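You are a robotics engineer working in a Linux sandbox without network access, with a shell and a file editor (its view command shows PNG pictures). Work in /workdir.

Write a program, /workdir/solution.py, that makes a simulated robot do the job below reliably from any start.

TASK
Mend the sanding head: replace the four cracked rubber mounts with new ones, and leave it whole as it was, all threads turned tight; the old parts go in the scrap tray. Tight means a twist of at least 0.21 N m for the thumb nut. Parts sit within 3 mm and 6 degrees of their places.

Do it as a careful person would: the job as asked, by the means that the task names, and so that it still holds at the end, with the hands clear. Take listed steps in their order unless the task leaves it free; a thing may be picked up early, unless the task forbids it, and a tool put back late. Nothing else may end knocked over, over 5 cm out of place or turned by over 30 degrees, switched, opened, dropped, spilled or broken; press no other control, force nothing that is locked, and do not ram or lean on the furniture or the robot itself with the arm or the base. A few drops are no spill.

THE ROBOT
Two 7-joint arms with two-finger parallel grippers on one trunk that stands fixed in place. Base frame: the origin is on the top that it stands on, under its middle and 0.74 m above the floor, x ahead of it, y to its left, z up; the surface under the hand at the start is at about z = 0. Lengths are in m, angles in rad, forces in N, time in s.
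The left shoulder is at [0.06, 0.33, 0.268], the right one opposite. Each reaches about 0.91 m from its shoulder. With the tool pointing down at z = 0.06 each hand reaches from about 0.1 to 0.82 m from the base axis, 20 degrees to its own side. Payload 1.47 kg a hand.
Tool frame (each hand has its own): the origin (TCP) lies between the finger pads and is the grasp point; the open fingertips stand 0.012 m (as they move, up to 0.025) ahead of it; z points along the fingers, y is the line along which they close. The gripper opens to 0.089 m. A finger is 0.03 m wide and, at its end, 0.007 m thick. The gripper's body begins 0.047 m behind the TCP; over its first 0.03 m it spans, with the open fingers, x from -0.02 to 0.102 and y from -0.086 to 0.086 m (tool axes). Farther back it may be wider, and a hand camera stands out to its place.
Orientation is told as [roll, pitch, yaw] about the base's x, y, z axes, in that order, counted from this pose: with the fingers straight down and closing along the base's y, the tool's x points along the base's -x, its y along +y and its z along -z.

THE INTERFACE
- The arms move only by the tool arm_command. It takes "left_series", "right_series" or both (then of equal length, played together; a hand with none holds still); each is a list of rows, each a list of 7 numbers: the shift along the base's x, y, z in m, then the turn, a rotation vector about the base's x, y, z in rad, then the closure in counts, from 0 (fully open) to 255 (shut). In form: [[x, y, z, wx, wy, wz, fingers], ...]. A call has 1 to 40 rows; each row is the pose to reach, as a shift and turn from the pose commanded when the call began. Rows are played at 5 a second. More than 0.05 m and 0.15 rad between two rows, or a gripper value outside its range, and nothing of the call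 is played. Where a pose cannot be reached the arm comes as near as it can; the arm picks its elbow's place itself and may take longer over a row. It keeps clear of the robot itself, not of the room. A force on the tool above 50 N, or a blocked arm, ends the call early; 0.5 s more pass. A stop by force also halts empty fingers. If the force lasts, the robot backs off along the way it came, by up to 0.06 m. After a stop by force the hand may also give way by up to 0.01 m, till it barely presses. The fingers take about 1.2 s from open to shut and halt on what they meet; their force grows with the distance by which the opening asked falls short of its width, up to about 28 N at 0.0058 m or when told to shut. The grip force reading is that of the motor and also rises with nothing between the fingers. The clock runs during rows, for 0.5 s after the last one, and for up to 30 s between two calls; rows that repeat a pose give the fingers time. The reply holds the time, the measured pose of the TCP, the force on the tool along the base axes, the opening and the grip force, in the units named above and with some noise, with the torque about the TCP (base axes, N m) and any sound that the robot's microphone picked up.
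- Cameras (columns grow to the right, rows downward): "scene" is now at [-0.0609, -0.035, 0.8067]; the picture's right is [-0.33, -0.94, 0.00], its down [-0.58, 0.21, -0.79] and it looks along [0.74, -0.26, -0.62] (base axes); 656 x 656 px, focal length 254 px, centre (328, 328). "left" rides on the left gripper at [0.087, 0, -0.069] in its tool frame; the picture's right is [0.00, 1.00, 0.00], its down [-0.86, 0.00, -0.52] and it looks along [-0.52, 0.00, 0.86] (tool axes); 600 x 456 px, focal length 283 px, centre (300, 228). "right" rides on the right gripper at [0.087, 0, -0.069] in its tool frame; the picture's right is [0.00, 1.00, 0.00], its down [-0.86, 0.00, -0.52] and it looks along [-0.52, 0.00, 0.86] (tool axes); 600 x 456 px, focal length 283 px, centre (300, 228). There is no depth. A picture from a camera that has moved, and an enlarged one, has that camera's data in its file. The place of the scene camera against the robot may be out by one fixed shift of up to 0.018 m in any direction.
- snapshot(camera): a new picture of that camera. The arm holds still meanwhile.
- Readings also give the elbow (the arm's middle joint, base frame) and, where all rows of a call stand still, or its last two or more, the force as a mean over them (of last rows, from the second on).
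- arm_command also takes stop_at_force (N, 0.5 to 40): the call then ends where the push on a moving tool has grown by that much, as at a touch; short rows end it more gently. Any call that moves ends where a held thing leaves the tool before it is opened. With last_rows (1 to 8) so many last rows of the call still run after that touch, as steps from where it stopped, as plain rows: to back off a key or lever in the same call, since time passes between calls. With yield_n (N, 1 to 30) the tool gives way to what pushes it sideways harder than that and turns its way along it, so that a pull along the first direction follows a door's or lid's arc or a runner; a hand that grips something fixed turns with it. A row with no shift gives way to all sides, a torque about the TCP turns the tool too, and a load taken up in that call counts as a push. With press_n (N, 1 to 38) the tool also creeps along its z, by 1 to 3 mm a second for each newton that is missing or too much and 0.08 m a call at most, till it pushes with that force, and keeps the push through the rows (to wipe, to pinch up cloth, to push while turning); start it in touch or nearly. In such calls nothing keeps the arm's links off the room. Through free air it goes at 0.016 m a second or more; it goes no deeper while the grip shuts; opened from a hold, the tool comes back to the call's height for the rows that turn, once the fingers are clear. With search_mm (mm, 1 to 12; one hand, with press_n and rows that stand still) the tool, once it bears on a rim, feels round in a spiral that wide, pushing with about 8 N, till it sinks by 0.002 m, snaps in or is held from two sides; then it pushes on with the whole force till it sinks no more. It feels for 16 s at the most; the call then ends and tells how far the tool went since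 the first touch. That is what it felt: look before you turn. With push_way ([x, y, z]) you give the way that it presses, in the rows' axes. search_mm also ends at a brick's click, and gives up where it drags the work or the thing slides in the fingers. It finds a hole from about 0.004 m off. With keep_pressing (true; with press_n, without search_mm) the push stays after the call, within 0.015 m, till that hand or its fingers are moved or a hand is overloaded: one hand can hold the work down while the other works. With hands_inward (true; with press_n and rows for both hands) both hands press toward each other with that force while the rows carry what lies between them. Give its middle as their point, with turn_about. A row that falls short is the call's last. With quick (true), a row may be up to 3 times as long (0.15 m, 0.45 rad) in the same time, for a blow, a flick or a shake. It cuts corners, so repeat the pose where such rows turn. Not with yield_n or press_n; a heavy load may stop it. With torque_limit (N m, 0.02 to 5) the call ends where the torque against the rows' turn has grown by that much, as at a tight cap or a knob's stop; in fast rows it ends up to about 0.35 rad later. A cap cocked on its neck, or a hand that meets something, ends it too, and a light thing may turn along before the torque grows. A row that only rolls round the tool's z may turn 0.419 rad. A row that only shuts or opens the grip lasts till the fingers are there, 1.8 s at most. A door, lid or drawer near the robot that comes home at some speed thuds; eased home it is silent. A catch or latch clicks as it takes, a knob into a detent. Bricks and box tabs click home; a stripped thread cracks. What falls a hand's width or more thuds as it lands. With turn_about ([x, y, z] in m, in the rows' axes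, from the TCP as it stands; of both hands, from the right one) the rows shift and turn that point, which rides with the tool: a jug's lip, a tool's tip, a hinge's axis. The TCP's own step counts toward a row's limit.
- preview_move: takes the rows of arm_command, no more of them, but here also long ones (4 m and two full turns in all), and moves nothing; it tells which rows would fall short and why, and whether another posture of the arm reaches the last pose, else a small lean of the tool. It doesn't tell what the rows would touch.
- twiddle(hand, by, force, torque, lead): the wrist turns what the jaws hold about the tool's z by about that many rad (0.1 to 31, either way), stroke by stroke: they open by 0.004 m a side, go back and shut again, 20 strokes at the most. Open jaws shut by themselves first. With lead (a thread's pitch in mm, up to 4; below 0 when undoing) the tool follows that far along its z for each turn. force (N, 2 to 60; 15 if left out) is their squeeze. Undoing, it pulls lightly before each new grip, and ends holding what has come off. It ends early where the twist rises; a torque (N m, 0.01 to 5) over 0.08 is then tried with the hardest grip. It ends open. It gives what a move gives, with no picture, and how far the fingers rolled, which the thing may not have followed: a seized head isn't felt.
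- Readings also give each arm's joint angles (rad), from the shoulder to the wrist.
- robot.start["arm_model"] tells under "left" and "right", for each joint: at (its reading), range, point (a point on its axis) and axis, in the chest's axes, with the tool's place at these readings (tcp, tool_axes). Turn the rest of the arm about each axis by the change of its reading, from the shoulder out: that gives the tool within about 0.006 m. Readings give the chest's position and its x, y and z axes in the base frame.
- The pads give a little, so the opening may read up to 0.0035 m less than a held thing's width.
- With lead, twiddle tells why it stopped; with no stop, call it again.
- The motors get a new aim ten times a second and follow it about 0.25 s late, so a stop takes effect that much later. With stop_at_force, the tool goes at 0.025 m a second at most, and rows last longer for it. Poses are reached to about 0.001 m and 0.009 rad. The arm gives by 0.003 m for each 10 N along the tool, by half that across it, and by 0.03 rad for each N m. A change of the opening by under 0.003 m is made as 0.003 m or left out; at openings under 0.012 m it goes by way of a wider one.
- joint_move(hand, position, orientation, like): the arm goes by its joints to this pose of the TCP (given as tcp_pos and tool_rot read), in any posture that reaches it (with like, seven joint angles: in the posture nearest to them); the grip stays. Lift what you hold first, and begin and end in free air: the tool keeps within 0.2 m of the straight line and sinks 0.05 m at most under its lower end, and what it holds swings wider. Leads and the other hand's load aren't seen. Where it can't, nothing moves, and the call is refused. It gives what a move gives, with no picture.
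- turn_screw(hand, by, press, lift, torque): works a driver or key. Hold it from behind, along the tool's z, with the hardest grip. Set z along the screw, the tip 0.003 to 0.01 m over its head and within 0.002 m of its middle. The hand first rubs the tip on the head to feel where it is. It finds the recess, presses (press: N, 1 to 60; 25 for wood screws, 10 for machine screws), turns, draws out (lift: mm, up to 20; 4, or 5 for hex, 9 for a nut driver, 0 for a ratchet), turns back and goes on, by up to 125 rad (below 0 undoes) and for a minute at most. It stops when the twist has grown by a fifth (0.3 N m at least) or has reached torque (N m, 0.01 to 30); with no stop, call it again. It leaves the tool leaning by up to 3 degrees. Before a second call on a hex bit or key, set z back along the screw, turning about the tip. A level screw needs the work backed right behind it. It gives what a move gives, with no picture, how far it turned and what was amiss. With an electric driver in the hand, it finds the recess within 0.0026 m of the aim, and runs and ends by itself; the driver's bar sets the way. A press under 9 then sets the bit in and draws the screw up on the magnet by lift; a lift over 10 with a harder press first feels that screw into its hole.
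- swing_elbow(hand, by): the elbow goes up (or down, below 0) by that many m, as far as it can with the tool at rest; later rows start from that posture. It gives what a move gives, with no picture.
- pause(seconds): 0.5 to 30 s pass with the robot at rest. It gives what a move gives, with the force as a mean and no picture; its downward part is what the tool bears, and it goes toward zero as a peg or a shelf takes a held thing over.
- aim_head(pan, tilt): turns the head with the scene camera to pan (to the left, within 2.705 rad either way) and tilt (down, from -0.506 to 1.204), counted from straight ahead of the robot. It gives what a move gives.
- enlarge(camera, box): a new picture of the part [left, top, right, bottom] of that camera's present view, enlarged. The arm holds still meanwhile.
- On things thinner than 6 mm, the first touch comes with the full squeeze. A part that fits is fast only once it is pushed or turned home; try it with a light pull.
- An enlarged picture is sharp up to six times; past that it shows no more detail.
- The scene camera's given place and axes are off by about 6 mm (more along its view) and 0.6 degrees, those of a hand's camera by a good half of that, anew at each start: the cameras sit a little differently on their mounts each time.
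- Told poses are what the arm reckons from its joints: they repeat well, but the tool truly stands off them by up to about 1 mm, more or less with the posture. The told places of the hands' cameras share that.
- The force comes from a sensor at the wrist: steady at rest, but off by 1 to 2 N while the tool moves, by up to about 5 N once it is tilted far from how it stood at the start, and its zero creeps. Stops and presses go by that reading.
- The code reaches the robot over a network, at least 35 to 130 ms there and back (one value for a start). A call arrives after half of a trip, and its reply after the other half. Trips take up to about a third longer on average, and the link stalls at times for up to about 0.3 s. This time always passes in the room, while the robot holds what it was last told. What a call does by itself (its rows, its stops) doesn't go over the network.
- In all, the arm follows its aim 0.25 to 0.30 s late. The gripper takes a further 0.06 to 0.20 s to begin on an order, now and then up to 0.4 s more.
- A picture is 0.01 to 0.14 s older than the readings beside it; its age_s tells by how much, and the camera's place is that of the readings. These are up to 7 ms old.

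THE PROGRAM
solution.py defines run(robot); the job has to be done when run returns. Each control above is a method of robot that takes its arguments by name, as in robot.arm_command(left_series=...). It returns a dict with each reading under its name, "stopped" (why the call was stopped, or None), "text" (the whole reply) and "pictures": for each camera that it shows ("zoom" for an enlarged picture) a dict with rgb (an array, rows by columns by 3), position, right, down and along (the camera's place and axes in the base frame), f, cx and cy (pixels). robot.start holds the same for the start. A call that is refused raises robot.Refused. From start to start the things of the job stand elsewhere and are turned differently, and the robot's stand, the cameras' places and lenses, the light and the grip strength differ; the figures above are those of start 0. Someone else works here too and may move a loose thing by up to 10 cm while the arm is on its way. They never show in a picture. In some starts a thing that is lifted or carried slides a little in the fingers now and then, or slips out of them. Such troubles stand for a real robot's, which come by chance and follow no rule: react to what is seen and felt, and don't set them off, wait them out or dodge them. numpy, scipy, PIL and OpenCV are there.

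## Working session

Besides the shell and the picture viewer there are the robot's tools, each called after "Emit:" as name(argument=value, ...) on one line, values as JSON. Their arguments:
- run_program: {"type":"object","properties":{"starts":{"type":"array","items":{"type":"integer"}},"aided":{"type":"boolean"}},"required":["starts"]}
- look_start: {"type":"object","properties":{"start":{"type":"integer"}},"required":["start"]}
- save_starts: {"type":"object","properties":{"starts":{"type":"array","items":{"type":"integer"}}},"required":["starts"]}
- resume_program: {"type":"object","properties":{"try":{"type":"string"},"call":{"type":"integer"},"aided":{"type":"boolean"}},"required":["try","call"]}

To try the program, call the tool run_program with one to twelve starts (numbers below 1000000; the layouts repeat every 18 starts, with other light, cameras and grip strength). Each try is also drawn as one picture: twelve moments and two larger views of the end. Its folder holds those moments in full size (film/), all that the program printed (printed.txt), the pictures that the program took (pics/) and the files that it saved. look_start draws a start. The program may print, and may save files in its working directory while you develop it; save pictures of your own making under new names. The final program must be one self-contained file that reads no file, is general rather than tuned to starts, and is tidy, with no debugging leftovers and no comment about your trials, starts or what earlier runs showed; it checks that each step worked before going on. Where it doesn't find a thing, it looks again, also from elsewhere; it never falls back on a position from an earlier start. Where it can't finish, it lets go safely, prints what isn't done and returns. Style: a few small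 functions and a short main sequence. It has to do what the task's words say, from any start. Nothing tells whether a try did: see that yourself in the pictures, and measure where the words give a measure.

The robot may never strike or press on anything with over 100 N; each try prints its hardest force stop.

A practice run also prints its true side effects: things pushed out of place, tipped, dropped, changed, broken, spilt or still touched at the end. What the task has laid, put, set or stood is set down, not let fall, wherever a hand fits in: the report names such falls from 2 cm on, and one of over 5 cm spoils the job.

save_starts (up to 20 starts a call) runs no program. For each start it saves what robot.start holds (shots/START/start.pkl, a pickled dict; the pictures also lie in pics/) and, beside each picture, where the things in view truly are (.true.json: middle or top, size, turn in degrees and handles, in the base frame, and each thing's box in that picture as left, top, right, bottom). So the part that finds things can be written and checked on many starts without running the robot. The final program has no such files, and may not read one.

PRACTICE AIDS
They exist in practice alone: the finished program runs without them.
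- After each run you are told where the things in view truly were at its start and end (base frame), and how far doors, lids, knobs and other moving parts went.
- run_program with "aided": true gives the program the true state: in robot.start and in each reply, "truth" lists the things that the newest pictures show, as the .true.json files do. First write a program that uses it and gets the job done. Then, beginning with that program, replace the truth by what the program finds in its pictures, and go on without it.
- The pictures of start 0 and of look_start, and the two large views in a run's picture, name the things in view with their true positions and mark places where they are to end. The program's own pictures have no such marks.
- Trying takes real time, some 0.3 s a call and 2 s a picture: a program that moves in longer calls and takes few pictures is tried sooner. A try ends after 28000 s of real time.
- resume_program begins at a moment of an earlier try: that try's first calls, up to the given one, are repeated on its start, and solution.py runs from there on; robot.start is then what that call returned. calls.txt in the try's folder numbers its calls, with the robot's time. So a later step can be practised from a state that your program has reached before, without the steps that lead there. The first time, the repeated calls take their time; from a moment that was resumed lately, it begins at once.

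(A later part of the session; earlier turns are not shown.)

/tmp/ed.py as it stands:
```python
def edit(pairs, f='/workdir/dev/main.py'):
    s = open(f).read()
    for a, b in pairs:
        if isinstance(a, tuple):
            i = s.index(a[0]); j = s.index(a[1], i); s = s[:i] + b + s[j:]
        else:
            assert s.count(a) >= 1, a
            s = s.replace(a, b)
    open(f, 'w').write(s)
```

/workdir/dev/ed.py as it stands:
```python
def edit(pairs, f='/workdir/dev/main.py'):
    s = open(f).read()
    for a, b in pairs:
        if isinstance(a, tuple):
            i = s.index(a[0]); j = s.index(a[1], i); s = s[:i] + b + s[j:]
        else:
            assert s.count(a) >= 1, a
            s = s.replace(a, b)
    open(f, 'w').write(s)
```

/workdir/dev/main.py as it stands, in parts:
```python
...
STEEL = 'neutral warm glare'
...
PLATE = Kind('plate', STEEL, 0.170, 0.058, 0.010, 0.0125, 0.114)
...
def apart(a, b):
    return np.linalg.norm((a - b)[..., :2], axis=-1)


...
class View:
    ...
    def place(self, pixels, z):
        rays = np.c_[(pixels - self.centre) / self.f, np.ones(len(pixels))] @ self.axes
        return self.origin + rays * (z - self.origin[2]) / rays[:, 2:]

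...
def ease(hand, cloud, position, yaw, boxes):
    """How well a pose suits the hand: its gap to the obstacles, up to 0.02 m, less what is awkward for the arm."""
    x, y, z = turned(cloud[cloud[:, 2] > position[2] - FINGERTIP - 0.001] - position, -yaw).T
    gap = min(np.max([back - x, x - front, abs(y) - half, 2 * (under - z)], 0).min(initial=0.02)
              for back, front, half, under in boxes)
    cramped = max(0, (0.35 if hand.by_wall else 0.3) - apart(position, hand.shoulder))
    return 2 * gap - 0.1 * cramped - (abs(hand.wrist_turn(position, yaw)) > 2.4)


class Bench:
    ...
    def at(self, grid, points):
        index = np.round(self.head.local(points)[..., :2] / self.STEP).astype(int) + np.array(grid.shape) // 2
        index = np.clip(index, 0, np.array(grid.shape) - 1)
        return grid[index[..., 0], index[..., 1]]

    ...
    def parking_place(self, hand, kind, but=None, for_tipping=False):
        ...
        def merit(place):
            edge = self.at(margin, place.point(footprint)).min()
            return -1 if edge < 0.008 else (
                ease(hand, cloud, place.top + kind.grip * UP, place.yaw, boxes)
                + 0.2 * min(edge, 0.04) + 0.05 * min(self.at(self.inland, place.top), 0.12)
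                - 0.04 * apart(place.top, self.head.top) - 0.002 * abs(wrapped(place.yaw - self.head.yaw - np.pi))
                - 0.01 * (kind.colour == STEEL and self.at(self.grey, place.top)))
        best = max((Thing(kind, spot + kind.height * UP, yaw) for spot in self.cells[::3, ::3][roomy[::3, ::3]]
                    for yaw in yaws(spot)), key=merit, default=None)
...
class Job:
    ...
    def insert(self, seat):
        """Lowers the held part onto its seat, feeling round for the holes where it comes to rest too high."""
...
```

```bash
cd /workdir; python3 dr.py 023 30
```

```text
== 023_start1
     67 park pad [-0.37 -0.13] -179 r 0.36
     74 w=0.0581 q=[ 0.96 -0.58 -0.18  ['the left upper arm leant on something, up to 104 N', 'stopped in row 4 (left hand): the arm was blocked (upper arm on something outside); 
     75 w=0.0581 q=[ 1.11 -0.56 -0.31  ['the left upper arm leant on something, up to 113 N', 'stopped in row 1 (left hand): the arm was blocked (upper arm on something outside); 
  75 DROP pad staged [0.3186 0.0756 0.2188]
       76 sanding p [0.228, 0.192, 0.03] y26.0 t93
     77 w=0.0889 q=[ 1.64 -1.46 -1.05  ['the left forearm leant on something, up to 48 N', 'stopped in row 7 (left hand): the arm was blocked (forearm on something outside); the c
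       77 sanding p [0.227, 0.193, 0.029] y26.0 t90
     77 park pad [ 0.005 -0.16 ] 180 r 0.54
     77 SEARCH pad
     78 w=0.0889 q=[ 1.61 -1.48 -1.1   ['the left forearm leant on something, up to 53 N', 'stopped in row 2 (left hand): the arm was blocked (forearm on something outside); the c
     122 w=0.0889 q=[-0.08 -1.34  0.47  ['the left forearm leant on something, up to 51 N', 'stopped in row 1 (left hand): the arm was blocked (forearm on something outside); the c
     123 RAISE Unfinished the arm is blocked or out of reach in spot
     129 spot pad score 0.54 share 0.26 err [12.8 -6.4] yaw -0.9 tilt 90 moved 12.0
     129 FOUND pad [0.2398 0.1866 0.034 ] err [12.8 -6.4] yaw -0.9 tilt 90
       134 sanding p [0.227, 0.194, 0.029] y26.0 t90
       135 sanding p [0.227, 0.193, 0.028] y26.0 t90
     137 w=0.0 q=[ 0.25 -1.04  0.41  2. ['the left forearm leant on something, up to 39 N', 'stopped in row 4 (left hand): the arm was blocked (forearm on something outside); the c
     138 RAISE Unfinished the arm is blocked or out of reach in spot
     138 PRINT Stopped: the arm is blocked or out of reach. Not done: take apart,  nothing,  nothing,  nothing
     140 END calls 140 real 108
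== 023_start5
     43 park pad [-0.34  0.02] 173 r 0.28
  46 DROP pad staged [ 0.2804 -0.1586  0.2293]
       47 sanding p [0.371, -0.065, 0.017] y-99.0 t180
     48 park pad [ 0.02  -0.145] 180 r 0.41
     48 SEARCH pad
     77 RAISE Unfinished the arm is blocked or out of reach in spot
     82 RAISE Unfinished the arm is blocked or out of reach in spot
     85 NOSPOT pad score 0.21 share 0.69 err [ 134.5 -341.6] yaw -36.1 tilt 180 moved 0.0
     88 NOSPOT pad score 0.19 share 0.69 err [ 146.9 -354. ] yaw -36.1 tilt 180 moved 0.0
     88 RAISE Unfinished the pad was not found in search
     88 PRINT Stopped: the pad was not found. Not done: take apart,  nothing,  nothing,  nothing
     90 END calls 90 real 75
== 023_start11
     42 park pad [-0.355 -0.01 ] 203 r 0.25
  45 DROP pad staged [ 0.2486 -0.1691  0.2286]
       46 sanding p [0.27, -0.201, 0.017] y-40.0 t0
     47 park pad [-0.01  -0.145] 180 r 0.38
     47 SEARCH pad
     69 spot pad score 0.74 share 0.52 err [4.2 5.3] yaw -0.4 tilt 0 moved 6.6
     69 FOUND pad [ 0.2742 -0.1957  0.034 ] err [4.2 5.3] yaw -0.4 tilt 0
     79 spot pad score 0.95 share 0.98 err [0.4 0.3] yaw -0.6 tilt 0 moved 6.3
     82 spot pad score 0.96 share 0.98 err [0.4 0.4] yaw -0.5 tilt 0 moved 0.1
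       87 sanding p [0.27, -0.201, 0.017] y-41.0 t1
       90 sanding p [0.27, -0.201, 0.029] y-41.0 t1
       91 sanding p [0.27, -0.201, 0.176] y-41.0 t1
       92 sanding p [0.395, -0.508, 0.177] y-45.0 t1
       93 sanding p [0.396, -0.509, 0.058] y-45.0 t1
       94 sanding p [0.396, -0.509, 0.017] y-45.0 t0
     97 DELIVERED
  97 DROP pad staged by turning over [ 0.3956 -0.5093  0.0615]
     97 park pad [-0.355 -0.01 ] 203 r 0.25
     101 spot pad score 0.90 share 0.88 err [ 0.2 -0. ] yaw -0.0 tilt 0 moved 0.6
     101 FETCH pad [ 0.3957 -0.5089  0.034 ]
       109 sanding p [0.396, -0.509, 0.22] y-45.0 t0
       110 sanding p [0.247, -0.169, 0.22] y-22.0 t0
       111 sanding p [0.247, -0.17, 0.11] y-22.0 t0
       112 sanding p [0.248, -0.169, 0.043] y-22.0 t0
       113 sanding p [0.248, -0.169, 0.017] y-22.0 t0
     116 fetched
     120 spot pad score 0.65 share 0.59 err [ 0.1 -0.3] yaw -0.3 tilt 0 moved 0.2
     120 TIP pad [ 0.2481 -0.1693  0.034 ] 2.75155233063446 ((0.0135, 0.087), (0.075, 0.0155), 1.0)
       126 sanding p [0.249, -0.17, 0.017] y-22.0 t0
       127 sanding p [0.249, -0.171, 0.218] y-22.0 t0
       128 sanding p [0.25, -0.17, 0.154] y5.0 t90
       129 sanding p [0.252, -0.17, 0.11] y-36.0 t90
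       130 sanding p [0.251, -0.17, 0.087] y-65.0 t90
       131 sanding p [0.252, -0.17, 0.087] y-34.0 t90
       132 sanding p [0.252, -0.17, 0.087] y-23.0 t90
       133 sanding p [0.252, -0.17, 0.087] y-22.0 t90
     133 TIP pad [ 0.2481 -0.1693  0.034 ] 2.75155233063446 ((0.087, 0.020500000000000004), (0.0115, 0.065), 1.4)
       140 sanding p [0.252, -0.171, 0.087] y158.0 t90
       141 sanding p [0.252, -0.171, 0.164] y154.0 t91
       142 sanding p [0.248, -0.169, 0.214] y158.0 t180
       143 sanding p [0.247, -0.169, 0.04] y158.0 t180
       144 sanding p [0.247, -0.169, 0.017] y158.0 t180
     147 SEARCH pad
     172 spot pad score 0.70 share 0.61 err [-1.3  2.8] yaw 0.0 tilt 180 moved 15.7
     172 FOUND pad [ 0.2457 -0.1662  0.034 ] err [-1.3  2.8] yaw 0.0 tilt 180
       178 sanding p [0.247, -0.169, 0.016] y158.0 t180
     183 NOSPOT pad score 0.00 share 0.61 no truth moved 0.0
     183 park pad [-0.01  -0.145] 180 r 0.38
     183 FETCH pad [ 0.2457 -0.1662  0.0319]
       191 sanding p [0.248, -0.167, 0.017] y158.0 t180
       192 sanding p [0.248, -0.168, 0.22] y158.0 t180
       193 sanding p [0.248, -0.167, 0.221] y158.0 t180
       194 sanding p [0.398, -0.511, 0.22] y135.0 t180
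       195 sanding p [0.397, -0.509, 0.11] y135.0 t180
       196 sanding p [0.398, -0.51, 0.045] y135.0 t180
       197 sanding p [0.397, -0.51, 0.017] y135.0 t180
     200 fetched
     204 NOSPOT pad score 0.00 share 0.61 err [-1.3  1.1] yaw -0.2 tilt 180 moved 0.0
     204 park pad [-0.355 -0.01 ] 203 r 0.25
     207 spot pad score 0.44 share 0.31 err [-3.5  1.3] yaw -0.2 tilt 180 moved 2.2
     207 FETCH pad [ 0.3957 -0.5089  0.034 ]
       214 sanding p [0.396, -0.512, 0.017] y135.0 t180
       215 sanding p [0.396, -0.512, 0.221] y135.0 t180
       216 sanding p [0.251, -0.17, 0.22] y157.0 t180
       217 sanding p [0.252, -0.171, 0.11] y157.0 t180
     222 fetched
     227 spot pad score 0.67 share 0.38 err [ 2.8 12.6] yaw -2.4 tilt 180 moved 2.5
     227 TIP pad [ 0.2488 -0.1714  0.034 ] 2.7164785439761263 ((0.0135, 0.087), (0.075, 0.0155), 1.0)
     238 SEARCH pad
     261 spot pad score 0.74 share 0.31 err [2.5 2. ] yaw -0.4 tilt 180 moved 9.0
     261 FOUND pad [ 0.2485 -0.182   0.034 ] err [2.5 2. ] yaw -0.4 tilt 180
     273 NOSPOT pad score 0.00 share 0.31 no truth moved 0.0
     273 park pad [-0.01  -0.145] 180 r 0.38
     273 FETCH pad [ 0.2485 -0.182   0.0328]
     290 fetched
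     294 NOSPOT pad score 0.00 share 0.31 err [-10.3 -11.9] yaw 0.8 tilt 180 moved 0.0
     294 park pad [-0.355 -0.01 ] 203 r 0.25
     300 spot pad score 0.83 share 0.74 err [ 0.4 -3. ] yaw -0.2 tilt 180 moved 13.9
     300 FETCH pad [ 0.3957 -0.5089  0.034 ]
     315 fetched
     320 spot pad score 0.75 share 0.59 err [-1.5  2.8] yaw -0.3 tilt 180 moved 5.4
     320 TIP pad [ 0.2445 -0.1652  0.034 ] 2.7517560900937172 ((0.0135, 0.087), (0.075, 0.0155), 1.0)
     330 SEARCH pad
     357 spot pad score 0.73 share 0.60 err [-1.4  3.2] yaw -0.4 tilt 180 moved 14.8
     357 FOUND pad [ 0.2446 -0.1648  0.034 ] err [-1.4  3.2] yaw -0.4 tilt 180
     369 NOSPOT pad score 0.00 share 0.60 err [-1.4  3.2] yaw -0.4 tilt 180 moved 0.0
     369 park pad [-0.01  -0.145] 180 r 0.38
     369 FETCH pad [ 0.2446 -0.1648  0.0328]
     386 fetched
     390 NOSPOT pad score 0.00 share 0.60 err [5.7 8.1] yaw -0.2 tilt 180 moved 0.0
     390 park pad [-0.355 -0.01 ] 203 r 0.25
     393 NOSPOT pad score 0.36 share 0.60 err [5.7 8.1] yaw -0.2 tilt 180 moved 0.0
     394 SEARCH pad
     415 spot pad score 0.69 share 0.68 err [ 0.1 -2.4] yaw -0.7 tilt 180 moved 7.7
     415 FOUND pad [ 0.3901 -0.5194  0.034 ] err [ 0.1 -2.4] yaw -0.7 tilt 180
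     425 NOSPOT pad score 0.00 share 0.68 err [ 0.1 -2.4] yaw -0.7 tilt 180 moved 0.0
     425 park pad [-0.01  -0.145] 180 r 0.38
     425 FETCH pad [ 0.3901 -0.5194  0.0331]
     440 fetched
     444 NOSPOT pad score 0.00 share 0.68 err [-0.3 -3.9] yaw -0.2 tilt 180 moved 0.0
     444 park pad [-0.355 -0.01 ] 203 r 0.25
     447 spot pad score 0.64 share 0.23 err [-0.  3.] yaw 0.1 tilt 180 moved 6.9
     447 FETCH pad [ 0.3957 -0.5089  0.034 ]
     462 fetched
     467 spot pad score 0.72 share 0.59 err [-2.2  2.6] yaw -0.4 tilt 180 moved 2.7
     467 TIP pad [ 0.2488 -0.1664  0.034 ] 2.751444701842032 ((0.0135, 0.087), (0.075, 0.0155), 1.0)
     478 SEARCH pad
     505 spot pad score 0.74 share 0.40 err [1.  2.1] yaw -0.4 tilt 180 moved 15.0
     505 FOUND pad [ 0.252  -0.1669  0.034 ] err [1.  2.1] yaw -0.4 tilt 180
     517 NOSPOT pad score 0.00 share 0.40 err [1.  2.1] yaw -0.4 tilt 180 moved 0.0
     517 park pad [-0.01  -0.145] 180 r 0.38
     517 FETCH pad [ 0.252  -0.1669  0.0329]
     534 fetched
     538 NOSPOT pad score 0.00 share 0.40 err [ 0.7 -0.9] yaw -0.2 tilt 180 moved 0.0
     538 park pad [-0.355 -0.01 ] 203 r 0.25
     541 spot pad score 0.91 share 0.74 err [ 0.7 -2.5] yaw -0.5 tilt 180 moved 1.6
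     541 FETCH pad [ 0.3957 -0.5089  0.034 ]
     556 fetched
     561 spot pad score 0.76 share 0.18 err [-0.8  2. ] yaw -0.4 tilt 180 moved 3.6
     561 TIP pad [ 0.2462 -0.166   0.034 ] 2.7506046132133637 ((0.0135, 0.087), (0.075, 0.0155), 1.0)
     572 SEARCH pad
     599 spot pad score 0.70 share 0.56 err [-1.7  3.7] yaw -0.0 tilt 180 moved 14.5
     599 FOUND pad [ 0.2453 -0.1643  0.034 ] err [-1.7  3.7] yaw -0.0 tilt 180
     610 NOSPOT pad score 0.00 share 0.56 err [-1.7  3.7] yaw -0.0 tilt 180 moved 0.0
     610 park pad [-0.01  -0.145] 180 r 0.38
     610 FETCH pad [ 0.2453 -0.1643  0.0327]
     627 fetched
     631 NOSPOT pad score 0.00 share 0.56 err [-2.3  2.1] yaw -0.2 tilt 180 moved 0.0
     631 park pad [-0.355 -0.01 ] 203 r 0.25
     634 spot pad score 0.89 share 0.69 err [ 2.4 -0.7] yaw -0.3 tilt 180 moved 5.5
     634 FETCH pad [ 0.3957 -0.5089  0.034 ]
     649 fetched
     654 spot pad score 0.73 share 0.61 err [-1.4  2.6] yaw 0.4 tilt 180 moved 5.1
     654 TIP pad [ 0.2446 -0.1654  0.034 ] 2.746825284052902 ((0.0135, 0.087), (0.075, 0.0155), 1.0)
     665 RAISE Unfinished the pad could not be brought to its place in transfer
     665 PRINT Stopped: the pad could not be brought to its place. Not done: take apart,  nothing,  nothing,  nothing
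     667 END calls 667 real 728
== 023_start15
     61 park pad [-0.37 -0.13] -179 r 0.36
     68 w=0.058 q=[ 0.94 -0.56 -0.16   ['the left upper arm leant on something, up to 204 N', 'stopped in row 5 (left hand): the arm was blocked (upper arm on something outside); 
     69 w=0.058 q=[ 1.14 -0.55 -0.35   ['the left upper arm leant on something, up to 147 N', 'stopped in row 1 (left hand): the arm was blocked (upper arm on something outside); 
  69 DROP pad staged [0.3183 0.0757 0.217 ]
       70 sanding p [0.248, 0.133, 0.029] y69.0 t90
     71 w=0.0887 q=[ 1.8  -1.3  -0.93  ['the left forearm leant on something, up to 52 N', 'stopped in row 5 (left hand): the arm was blocked (forearm on something outside); the c
     71 park pad [-0.355 -0.115] 180 r 0.34
     71 SEARCH pad
     72 w=0.0887 q=[ 1.57 -1.38 -1.04  ['the left forearm leant on something, up to 49 N', 'stopped in row 5 (left hand): the arm was blocked (forearm on something outside); the c
     112 spot pad score 0.61 share 0.12 err [-4.  11.9] yaw -0.1 tilt 90 moved 9.4
     112 FOUND pad [0.244  0.1449 0.034 ] err [-4.  11.9] yaw -0.1 tilt 90
     122 w=0.0 q=[ 0.51 -0.9   0.32  2. ['the left upper arm leant on something, up to 39 N', 'stopped in row 12 (left hand): the arm was blocked (upper arm on something outside); 
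     123 RAISE Unfinished the arm is blocked or out of reach in spot
     123 PRINT Stopped: the arm is blocked or out of reach. Not done: take apart,  nothing,  nothing,  nothing
     125 END calls 125 real 101
```

```bash
cd /workdir; f(){ awk -v a=$2 -v b=$3 '{ if ($1 ~ /^[0-9]+$/) n=$1; if (n>=a && n<=b) print }' runs/$1/log.txt | sed -E 's/t=[0-9.]+ //; s/ +/ /g' | cut -c1-${4:-210}; }; declare -f f > f.sh; f 023_start15 100 123 | grep -v '^ T'; echo; f 023_start11 227 238 260
```

```text
 100 pause p=[0.5198 0.4001 0.2707] r=[-0.001 0. -0.784] F=[-0.5 -0.2 -0.1] w=0.0887 q=[-1.78 -0.51 1.38 1.93 0.52 1.35 1.8 ] 
 101 snapshot
 102 arm_com p=[0.5901 0.4707 0.2701] r=[-0.002 0. -2.354] F=[-0.1 0. 0. ] w=0.0887 q=[-2.54 -0.43 2.07 1.6 0.39 1.35 0.27] 
 103 pause p=[0.5899 0.4707 0.2702] r=[-0.002 0. -2.351] F=[-0.3 -0.1 0.2] w=0.0887 q=[-2.53 -0.43 2.07 1.6 0.39 1.35 0.27] 
 104 snapshot
 105 swing_e p=[0.5901 0.4706 0.2706] r=[ 0. 0. -2.351] F=[-0.3 0.1 -0.1] w=0.0887 q=[-2.39 -0.65 1.76 1.58 0.64 1.45 0.11] {'by': -0.03} 
 106 arm_com p=[0.4907 0.3918 0.2507] r=[ 0.007 0.002 -2.635] F=[-0.1 -0.1 -0.1] w=0.0887 q=[-1.62 -0.57 1.24 2.09 0.56 1.31 -0.09] 
 107 arm_com p=[0.3919 0.3134 0.2295] r=[ 0. 0.007 -2.917] F=[-0.1 0.2 0. ] w=0.0887 q=[-1.11 -0.88 0.92 2.44 0.67 1.38 -0.34] 
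 108 swing_e p=[0.3923 0.3137 0.23 ] r=[ 0. 0.002 -2.916] F=[-0.2 0.1 0. ] w=0.0887 q=[-0.87 -0.69 0.77 2.46 0.48 1.25 -0.16] {'by': 0.03946446807870005} 
 109 arm_com p=[0.2936 0.2347 0.2101] r=[-0.002 0. 3.08 ] F=[-0.1 -0.1 0.4] w=0.0887 q=[-0.48 -1.04 0.69 2.7 0.59 1.4 -0.26] 
 110 arm_com p=[0.1942 0.1559 0.19 ] r=[-0.002 -0.003 2.794] F=[-0.1 0.2 0. ] w=0.0887 q=[-0.09 -1.32 0.76 2.79 0.73 1.58 -0.2 ] 
 111 pause p=[0.1947 0.156 0.1902] r=[ 0. -0.005 2.794] F=[ 0. 0.1 -0.2] w=0.0887 q=[-0.09 -1.32 0.76 2.79 0.73 1.58 -0.2 ] 
 112 enlarge
spot pad score 0.61 share 0.12 err [-4. 11.9] yaw -0.1 tilt 90 moved 9.4
FOUND pad [0.244 0.1449 0.034 ] err [-4. 11.9] yaw -0.1 tilt 90
 113 arm_com p=[0.1951 0.1554 0.1901] r=[ 0. -0.005 2.794] F=[ 0.1 0. -0.1] w=0.0887 q=[-0.09 -1.32 0.77 2.79 0.74 1.58 -0.2 ] 
 114 arm_com p=[0.1951 0.1554 0.19 ] r=[ 0. -0.005 2.794] F=[0.1 0. 0. ] w=0.0 q=[-0.09 -1.32 0.77 2.79 0.74 1.58 -0.2 ] 
 115 swing_e p=[0.1951 0.1554 0.19 ] r=[ 0. -0.003 2.794] F=[0. 0. 0.] w=0.0 q=[-0.08 -1.31 0.76 2.79 0.73 1.57 -0.18] {'by': 0.08604965116027716} 
 116 arm_com p=[0.2361 0.1248 0.1903] r=[ 0. 0.007 -1.936] F=[-0.2 0. 0. ] w=0.0 q=[-0.49 -1.46 0.96 2.63 0.96 1.75 1.13] 
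 117 arm_com p=[0.2361 0.1252 0.109 ] r=[ 0. 0.003 -1.937] F=[-0.1 0.2 0. ] w=0.0 q=[-0.43 -1.51 1.21 2.77 1.21 1.64 1.12] 
 118 arm_com p=[0.2361 0.1252 0.0819] r=[ 0.002 0.003 -1.937] F=[-0.3 0.4 0.5] w=0.0 q=[-0.19 -0.91 1.18 2.84 1. 1.04 1.34] {'stop_at_force': 4} ["stopped in row 12 (left hand): the force on the tool changed by
 119 arm_com p=[0.2363 0.1252 0.0818] r=[ 0.002 0.003 -1.937] F=[-0.3 0.3 0.8] w=0.0 q=[-0.13 -0.81 1.13 2.86 0.92 0.96 1.4 ] {'stop_at_force': 4} ["stopped in row 2 (left hand): the force on the tool changed b
 120 arm_com p=[0.236 0.1254 0.19 ] r=[-0.002 -0.002 -1.937] F=[ 0. -0.2 -0.2] w=0.0 q=[-0.08 -1. 0.8 2.69 0.67 1.34 1.44] 
 121 swing_e p=[0.2359 0.1256 0.1898] r=[-0.004 -0.002 -1.937] F=[-0.1 -0.1 -0.1] w=0.0 q=[ 0.15 -0.84 0.63 2.72 0.49 1.21 1.62] {'by': 0.0410727388202638} 
 122 arm_com p=[0.2097 0.1514 0.1887] r=[ 0.002 -0.005 3.075] F=[0. 0.1 0.1] w=0.0 q=[ 0.51 -0.9 0.32 2.83 0.27 1.21 0.55] ['the left upper arm leant on something, up to 39 N', 'stopped in row 12 (left hand): t
 123 arm_com p=[0.2363 0.1257 0.1896] r=[ 0. -0.005 3.075] F=[-0.2 0. 0. ] w=0.0 q=[ 0.47 -0.72 0.35 2.73 0.26 1.12 0.56] 
RAISE Unfinished the arm is blocked or out of reach in spot
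PRINT Stopped: the arm is blocked or out of reach. Not done: take apart, nothing, nothing, nothing

 227 enlarge
spot pad score 0.67 share 0.38 err [ 2.8 12.6] yaw -2.4 tilt 180 moved 2.5
TIP pad [ 0.2488 -0.1714 0.034 ] 2.7164785439761263 ((0.0135, 0.087), (0.075, 0.0155), 1.0)
 228 swing_e p=[ 0.2265 -0.2205 0.1896] r=[ 0. 0.01 -1.958] F=[ 0.2 0. -0.3] w=0.0888 q=[ 3.04 1.23 -2.59 2.88 0.53 1.45 -1.15] {'by': 0.08996613067813955} ['right hand out of reach, approached as far as the arm can: row 1']
 229 arm_com p=[ 0.1802 -0.1404 0.2301] r=[ 0.002 -0.002 2.721] F=[ 0.3 -0.4 -0.2] w=0.0888 q=[ 2.56 1.74 -2.41 2.61 0.87 2.12 0.25] 
 230 arm_com p=[ 0.1802 -0.1406 0.2301] r=[ 0.002 -0.004 2.721] F=[ 0. 0. -0.3] w=0.0835 q=[ 2.56 1.74 -2.41 2.61 0.87 2.11 0.24] 
 231 arm_com p=[ 0.1816 -0.1395 0.2319] r=[0.009 0.614 2.723] F=[ 0.1 -0.1 -0.3] w=0.0835 q=[ 3.06 2.05 -2.18 2.68 0.78 1.8 0.62] ['right hand out of reach, approached as far as the arm can: row 6 (row 6: joint 1, 2 at its end (1 is at the shoulder); short by 
 232 arm_com p=[ 0.1821 -0.1388 0.2299] r=[0.009 0.614 2.721] F=[ 0. -0.3 -0.5] w=0.0835 q=[ 3.06 2.05 -2.17 2.68 0.78 1.8 0.62] ['right hand out of reach, approached as far as the arm can: row 1 (row 1: joint 1, 2 at its end (1 is at the shoulder); short by 0
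 233 arm_com p=[ 0.1836 -0.1377 0.2284] r=[0.009 0.614 2.721] F=[ 0. -0.1 -0.4] w=0.0835 q=[ 3.06 2.05 -2.17 2.69 0.79 1.8 0.62] {'stop_at_force': 6} ['right hand out of reach, approached as far as the arm can: row 2 (row 2: joint 1, 2 at its end (1 is at the 
 234 arm_com p=[ 0.1841 -0.1377 0.2265] r=[0.014 0.616 2.721] F=[-0.1 -0.1 -0.3] w=0.0835 q=[ 3.06 2.06 -2.16 2.68 0.8 1.8 0.62] {'stop_at_force': 6} ['right hand out of reach, approached as far as the arm can: row 2 (row 2: joint 1, 2 at its end (1 is at the 
 235 arm_com p=[ 0.1847 -0.1364 0.2245] r=[0.014 0.618 2.719] F=[-0.1 -0.1 -0.2] w=0.0835 q=[ 3.06 2.06 -2.15 2.68 0.81 1.8 0.63] {'stop_at_force': 6} ['right hand out of reach, approached as far as the arm can: row 2 (row 2: joint 1, 2 at its end (1 is at the
 236 arm_com p=[ 0.1865 -0.1351 0.2231] r=[0.021 0.622 2.718] F=[ 0.2 0. -0.6] w=0.0835 q=[ 3.05 2.06 -2.14 2.68 0.81 1.8 0.63] {'stop_at_force': 6} ['right hand out of reach, approached as far as the arm can: row 2 (row 2: joint 1, 2 at its end (1 is at the s
 237 arm_com p=[ 0.1866 -0.1352 0.2229] r=[0.021 0.622 2.718] F=[ 0.1 0. -0.3] w=0.0 q=[ 3.05 2.06 -2.14 2.68 0.81 1.8 0.63] 
RAISE Lost the pad is not in the fingers in tip
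 238 arm_com p=[ 0.1866 -0.1352 0.2228] r=[0.021 0.622 2.718] F=[ 0.3 0.1 -0.4] w=0.0835 q=[ 3.05 2.06 -2.14 2.68 0.81 1.8 0.63] 
SEARCH pad
```

```bash
cd /workdir; python3 dev/offpark.py 0,4,5,8,11,13,16,17,1,2,3,6,7,9,10,12,14,15 PLATE,WASHER,PAD,NUT
```

```text
0 right plate [ 0.   -0.14] 180 r0.40; washer [ 0.14 -0.11] 180 r0.53; pad [-0.31  0.03] 270 r0.30; nut [-0.13 -0.12] 180 r0.28
4 right plate [0.14 0.12] 180 r0.64; washer [-0.15  0.11] 180 r0.43; pad [-0.01 -0.15] 180 r0.38; nut [-0.3   0.03] 180 r0.30
5 right plate [ 0.02 -0.15] 180 r0.41; washer [ 0.15 -0.14] 180 r0.54; pad [-0.36  0.03] 153 r0.29; nut [-0.12 -0.18] 180 r0.27
8 right plate [ 0.17 -0.09] 90 r0.62; washer [-0.09 -0.19] 180 r0.35; pad [-0.37  0.05] 180 r0.31; nut [-0.28 -0.05] 180 r0.25
11 right plate [-0.03 -0.15] 180 r0.37; washer [ 0.12 -0.17] 180 r0.51; pad [-0.34 -0.01] 180 r0.25; nut [0.17 0.08] 90 r0.64
13 right plate [ 0.01 -0.15] 180 r0.35; washer [ 0.14 -0.16] 180 r0.48; pad [-0.31 -0.01] 270 r0.24; nut [-0.39  0.02] 180 r0.28
16 right plate [-0.04 -0.15] 180 r0.35; washer [0.17 0.08] 90 r0.64; pad [-0.34 -0.01] 207 r0.25; nut [ 0.09 -0.17] 180 r0.48
17 right plate [ 0.01 -0.18] 180 r0.39; washer [0.17 0.08] 90 r0.64; pad [-0.37  0.11] 180 r0.37; nut [-0.3  0. ] 180 r0.27
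1 left plate [ 0.02 -0.16] 180 r0.55; washer [-0.12 -0.17] 180 r0.48; pad [-0.37 -0.13] 180 r0.35; nut [-0.18 -0.17] 180 r0.45
2 left plate [ 0.08 -0.15] 180 r0.59; washer [-0.19 -0.15] 180 r0.41; pad [-0.07  0.15] 180 r0.31; nut [-0.3  -0.11] 180 r0.35
3 left plate [ 0.   -0.15] 180 r0.53; washer [ 0.14 -0.13] 180 r0.62; pad [-0.37 -0.13] 180 r0.36; nut [-0.3  -0.03] 180 r0.26
6 left plate [0.17 0.08] 90 r0.57; washer [-0.03 -0.14] 180 r0.51; pad [-0.36 -0.13] 180 r0.36; nut [-0.3  -0.03] 180 r0.26
7 left plate [ 0.02 -0.14] 180 r0.54; washer [ 0.15 -0.11] 180 r0.63; pad [-0.36 -0.13] 180 r0.36; nut [-0.09  0.17] 90 r0.29
9 left plate [ 0.02 -0.14] 180 r0.54; washer [ 0.15 -0.12] 180 r0.63; pad [-0.36 -0.11] 180 r0.34; nut [ 0.17 -0.18] 90 r0.68
10 left plate [ 0.02 -0.16] 180 r0.55; washer [0.17 0.08] 90 r0.56; pad [-0.37 -0.13] 180 r0.36; nut [ 0.17 -0.18] 90 r0.68
12 left plate [0.14 0.12] 180 r0.52; washer [ 0.01 -0.15] 180 r0.53; pad [-0.37 -0.13] 180 r0.36; nut [-0.07 -0.15] 180 r0.48
14 left plate [ 0.02 -0.15] 180 r0.54; washer [ 0.15 -0.14] 180 r0.65; pad [-0.37 -0.13] 180 r0.36; nut [-0.3  -0.03] 180 r0.26
15 left plate [-0.37 -0.13] 180 r0.36; washer [ 0.   -0.14] 180 r0.53; pad [-0.33 -0.01] 180 r0.24; nut [ 0.06 -0.14] 180 r0.57
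```

View /tmp/m.png

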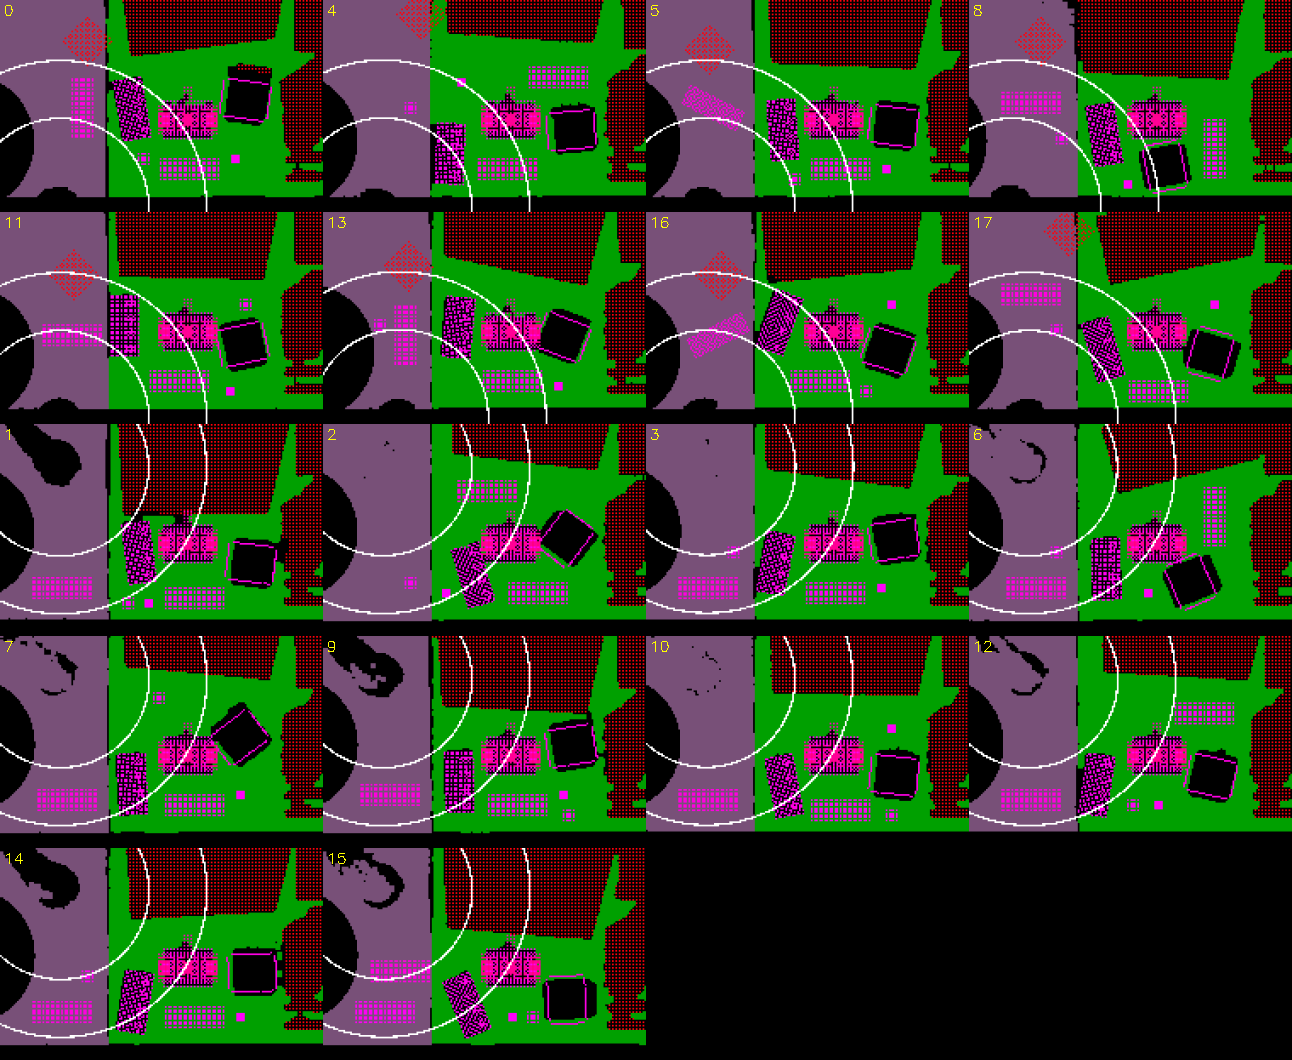

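```bash
cd /workdir; python3 - <<'P'
import sys; sys.path.insert(0,'dev')
from ed import edit
edit([
("""    cramped = max(0, (0.35 if hand.by_wall else 0.3) - apart(position, hand.shoulder))
    return 2 * gap - 0.1 * cramped -""","""    cramped = max(0, (0.36 if hand.by_wall else 0.33) - apart(position, hand.shoulder))
    return 2 * gap - 0.3 * cramped -"""),
("""                - 0.01 * (kind.colour == STEEL and self.at(self.grey, place.top)))""",
"""                - 0.01 * (kind.colour == STEEL and self.at(self.grey, place.top))
                + 0.07 * (kind is PLATE) * apart(place.top, hand.shoulder))"""),
])
P
python3 dev/offpark.py 0,4,5,8,11,13,16,17,1,2,3,6,7,9,10,12,14,15 PLATE,PAD,WASHER,NUT
```

```text
0 right plate [ 0.15 -0.11] 180 r0.55; pad [-0.06 -0.15] 180 r0.34; washer [ 0.11 -0.19] 90 r0.49; nut [-0.3   0.05] 180 r0.32
4 right plate [0.14 0.12] 180 r0.64; pad [-0.01 -0.15] 180 r0.38; washer [-0.15  0.11] 180 r0.43; nut [-0.3   0.07] 180 r0.33
5 right plate [ 0.14 -0.16] 180 r0.52; pad [-0.06 -0.18] 180 r0.33; washer [ 0.01 -0.1 ] 90 r0.41; nut [-0.28  0.05] 180 r0.32
8 right plate [ 0.17 -0.09] 90 r0.62; pad [-0.4   0.07] 180 r0.32; washer [-0.09 -0.19] 180 r0.35; nut [-0.27  0.04] 180 r0.33
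11 right plate [-0.03 -0.15] 180 r0.37; pad [ 0.17 -0.18] 180 r0.55; washer [0.17 0.08] 90 r0.64; nut [-0.28  0.  ] 180 r0.28
13 right plate [ 0.11 -0.16] 180 r0.45; pad [-0.09 -0.16] 180 r0.26; washer [ 0.06 -0.1 ] 90 r0.42; nut [ 0.01 -0.1 ] 90 r0.37
16 right plate [-0.02 -0.15] 180 r0.37; pad [0.17 0.08] 180 r0.64; washer [ 0.11 -0.18] 153 r0.49; nut [ 0.18 -0.18] 90 r0.57
17 right plate [0.15 0.09] 180 r0.64; pad [-0.37  0.11] 180 r0.37; washer [ 0.01 -0.15] 180 r0.40; nut [-0.06 -0.14] 180 r0.34
1 left plate [ 0.02 -0.16] 180 r0.55; pad [-0.37 -0.15] 180 r0.37; washer [-0.12 -0.17] 180 r0.48; nut [-0.18 -0.17] 180 r0.45
2 left plate [ 0.1  -0.15] 180 r0.60; pad [-0.37 -0.15] 180 r0.37; washer [-0.19 -0.15] 180 r0.41; nut [0.17 0.14] 90 r0.55
3 left plate [ 0.15 -0.15] 180 r0.65; pad [-0.37 -0.15] 180 r0.37; washer [ 0.   -0.15] 180 r0.53; nut [-0.07 -0.15] 180 r0.48
6 left plate [0.17 0.08] 90 r0.57; pad [-0.36 -0.15] 180 r0.37; washer [-0.03 -0.14] 180 r0.51; nut [-0.07 -0.15] 180 r0.48
7 left plate [ 0.15 -0.13] 180 r0.64; pad [-0.36 -0.15] 180 r0.37; washer [ 0.01 -0.14] 180 r0.53; nut [-0.05 -0.15] 180 r0.49
9 left plate [ 0.15 -0.13] 180 r0.64; pad [-0.37 -0.15] 180 r0.37; washer [ 0.01 -0.15] 180 r0.53; nut [-0.06 -0.14] 180 r0.49
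10 left plate [ 0.05 -0.18] 180 r0.58; pad [-0.37 -0.15] 180 r0.37; washer [0.17 0.08] 90 r0.56; nut [ 0.01 -0.1 ] 90 r0.50
12 left plate [0.15 0.11] 180 r0.54; pad [-0.03 -0.14] 180 r0.51; washer [ 0.11 -0.19] 180 r0.64; nut [-0.3  -0.13] 180 r0.36
14 left plate [ 0.15 -0.16] 180 r0.65; pad [-0.37 -0.15] 180 r0.37; washer [ 0.   -0.14] 180 r0.53; nut [-0.06 -0.14] 180 r0.49
15 left plate [-0.37 -0.15] 180 r0.37; pad [-0.34 -0.04] 180 r0.27; washer [ 0.   -0.14] 180 r0.53; nut [ 0.06 -0.14] 180 r0.57
```

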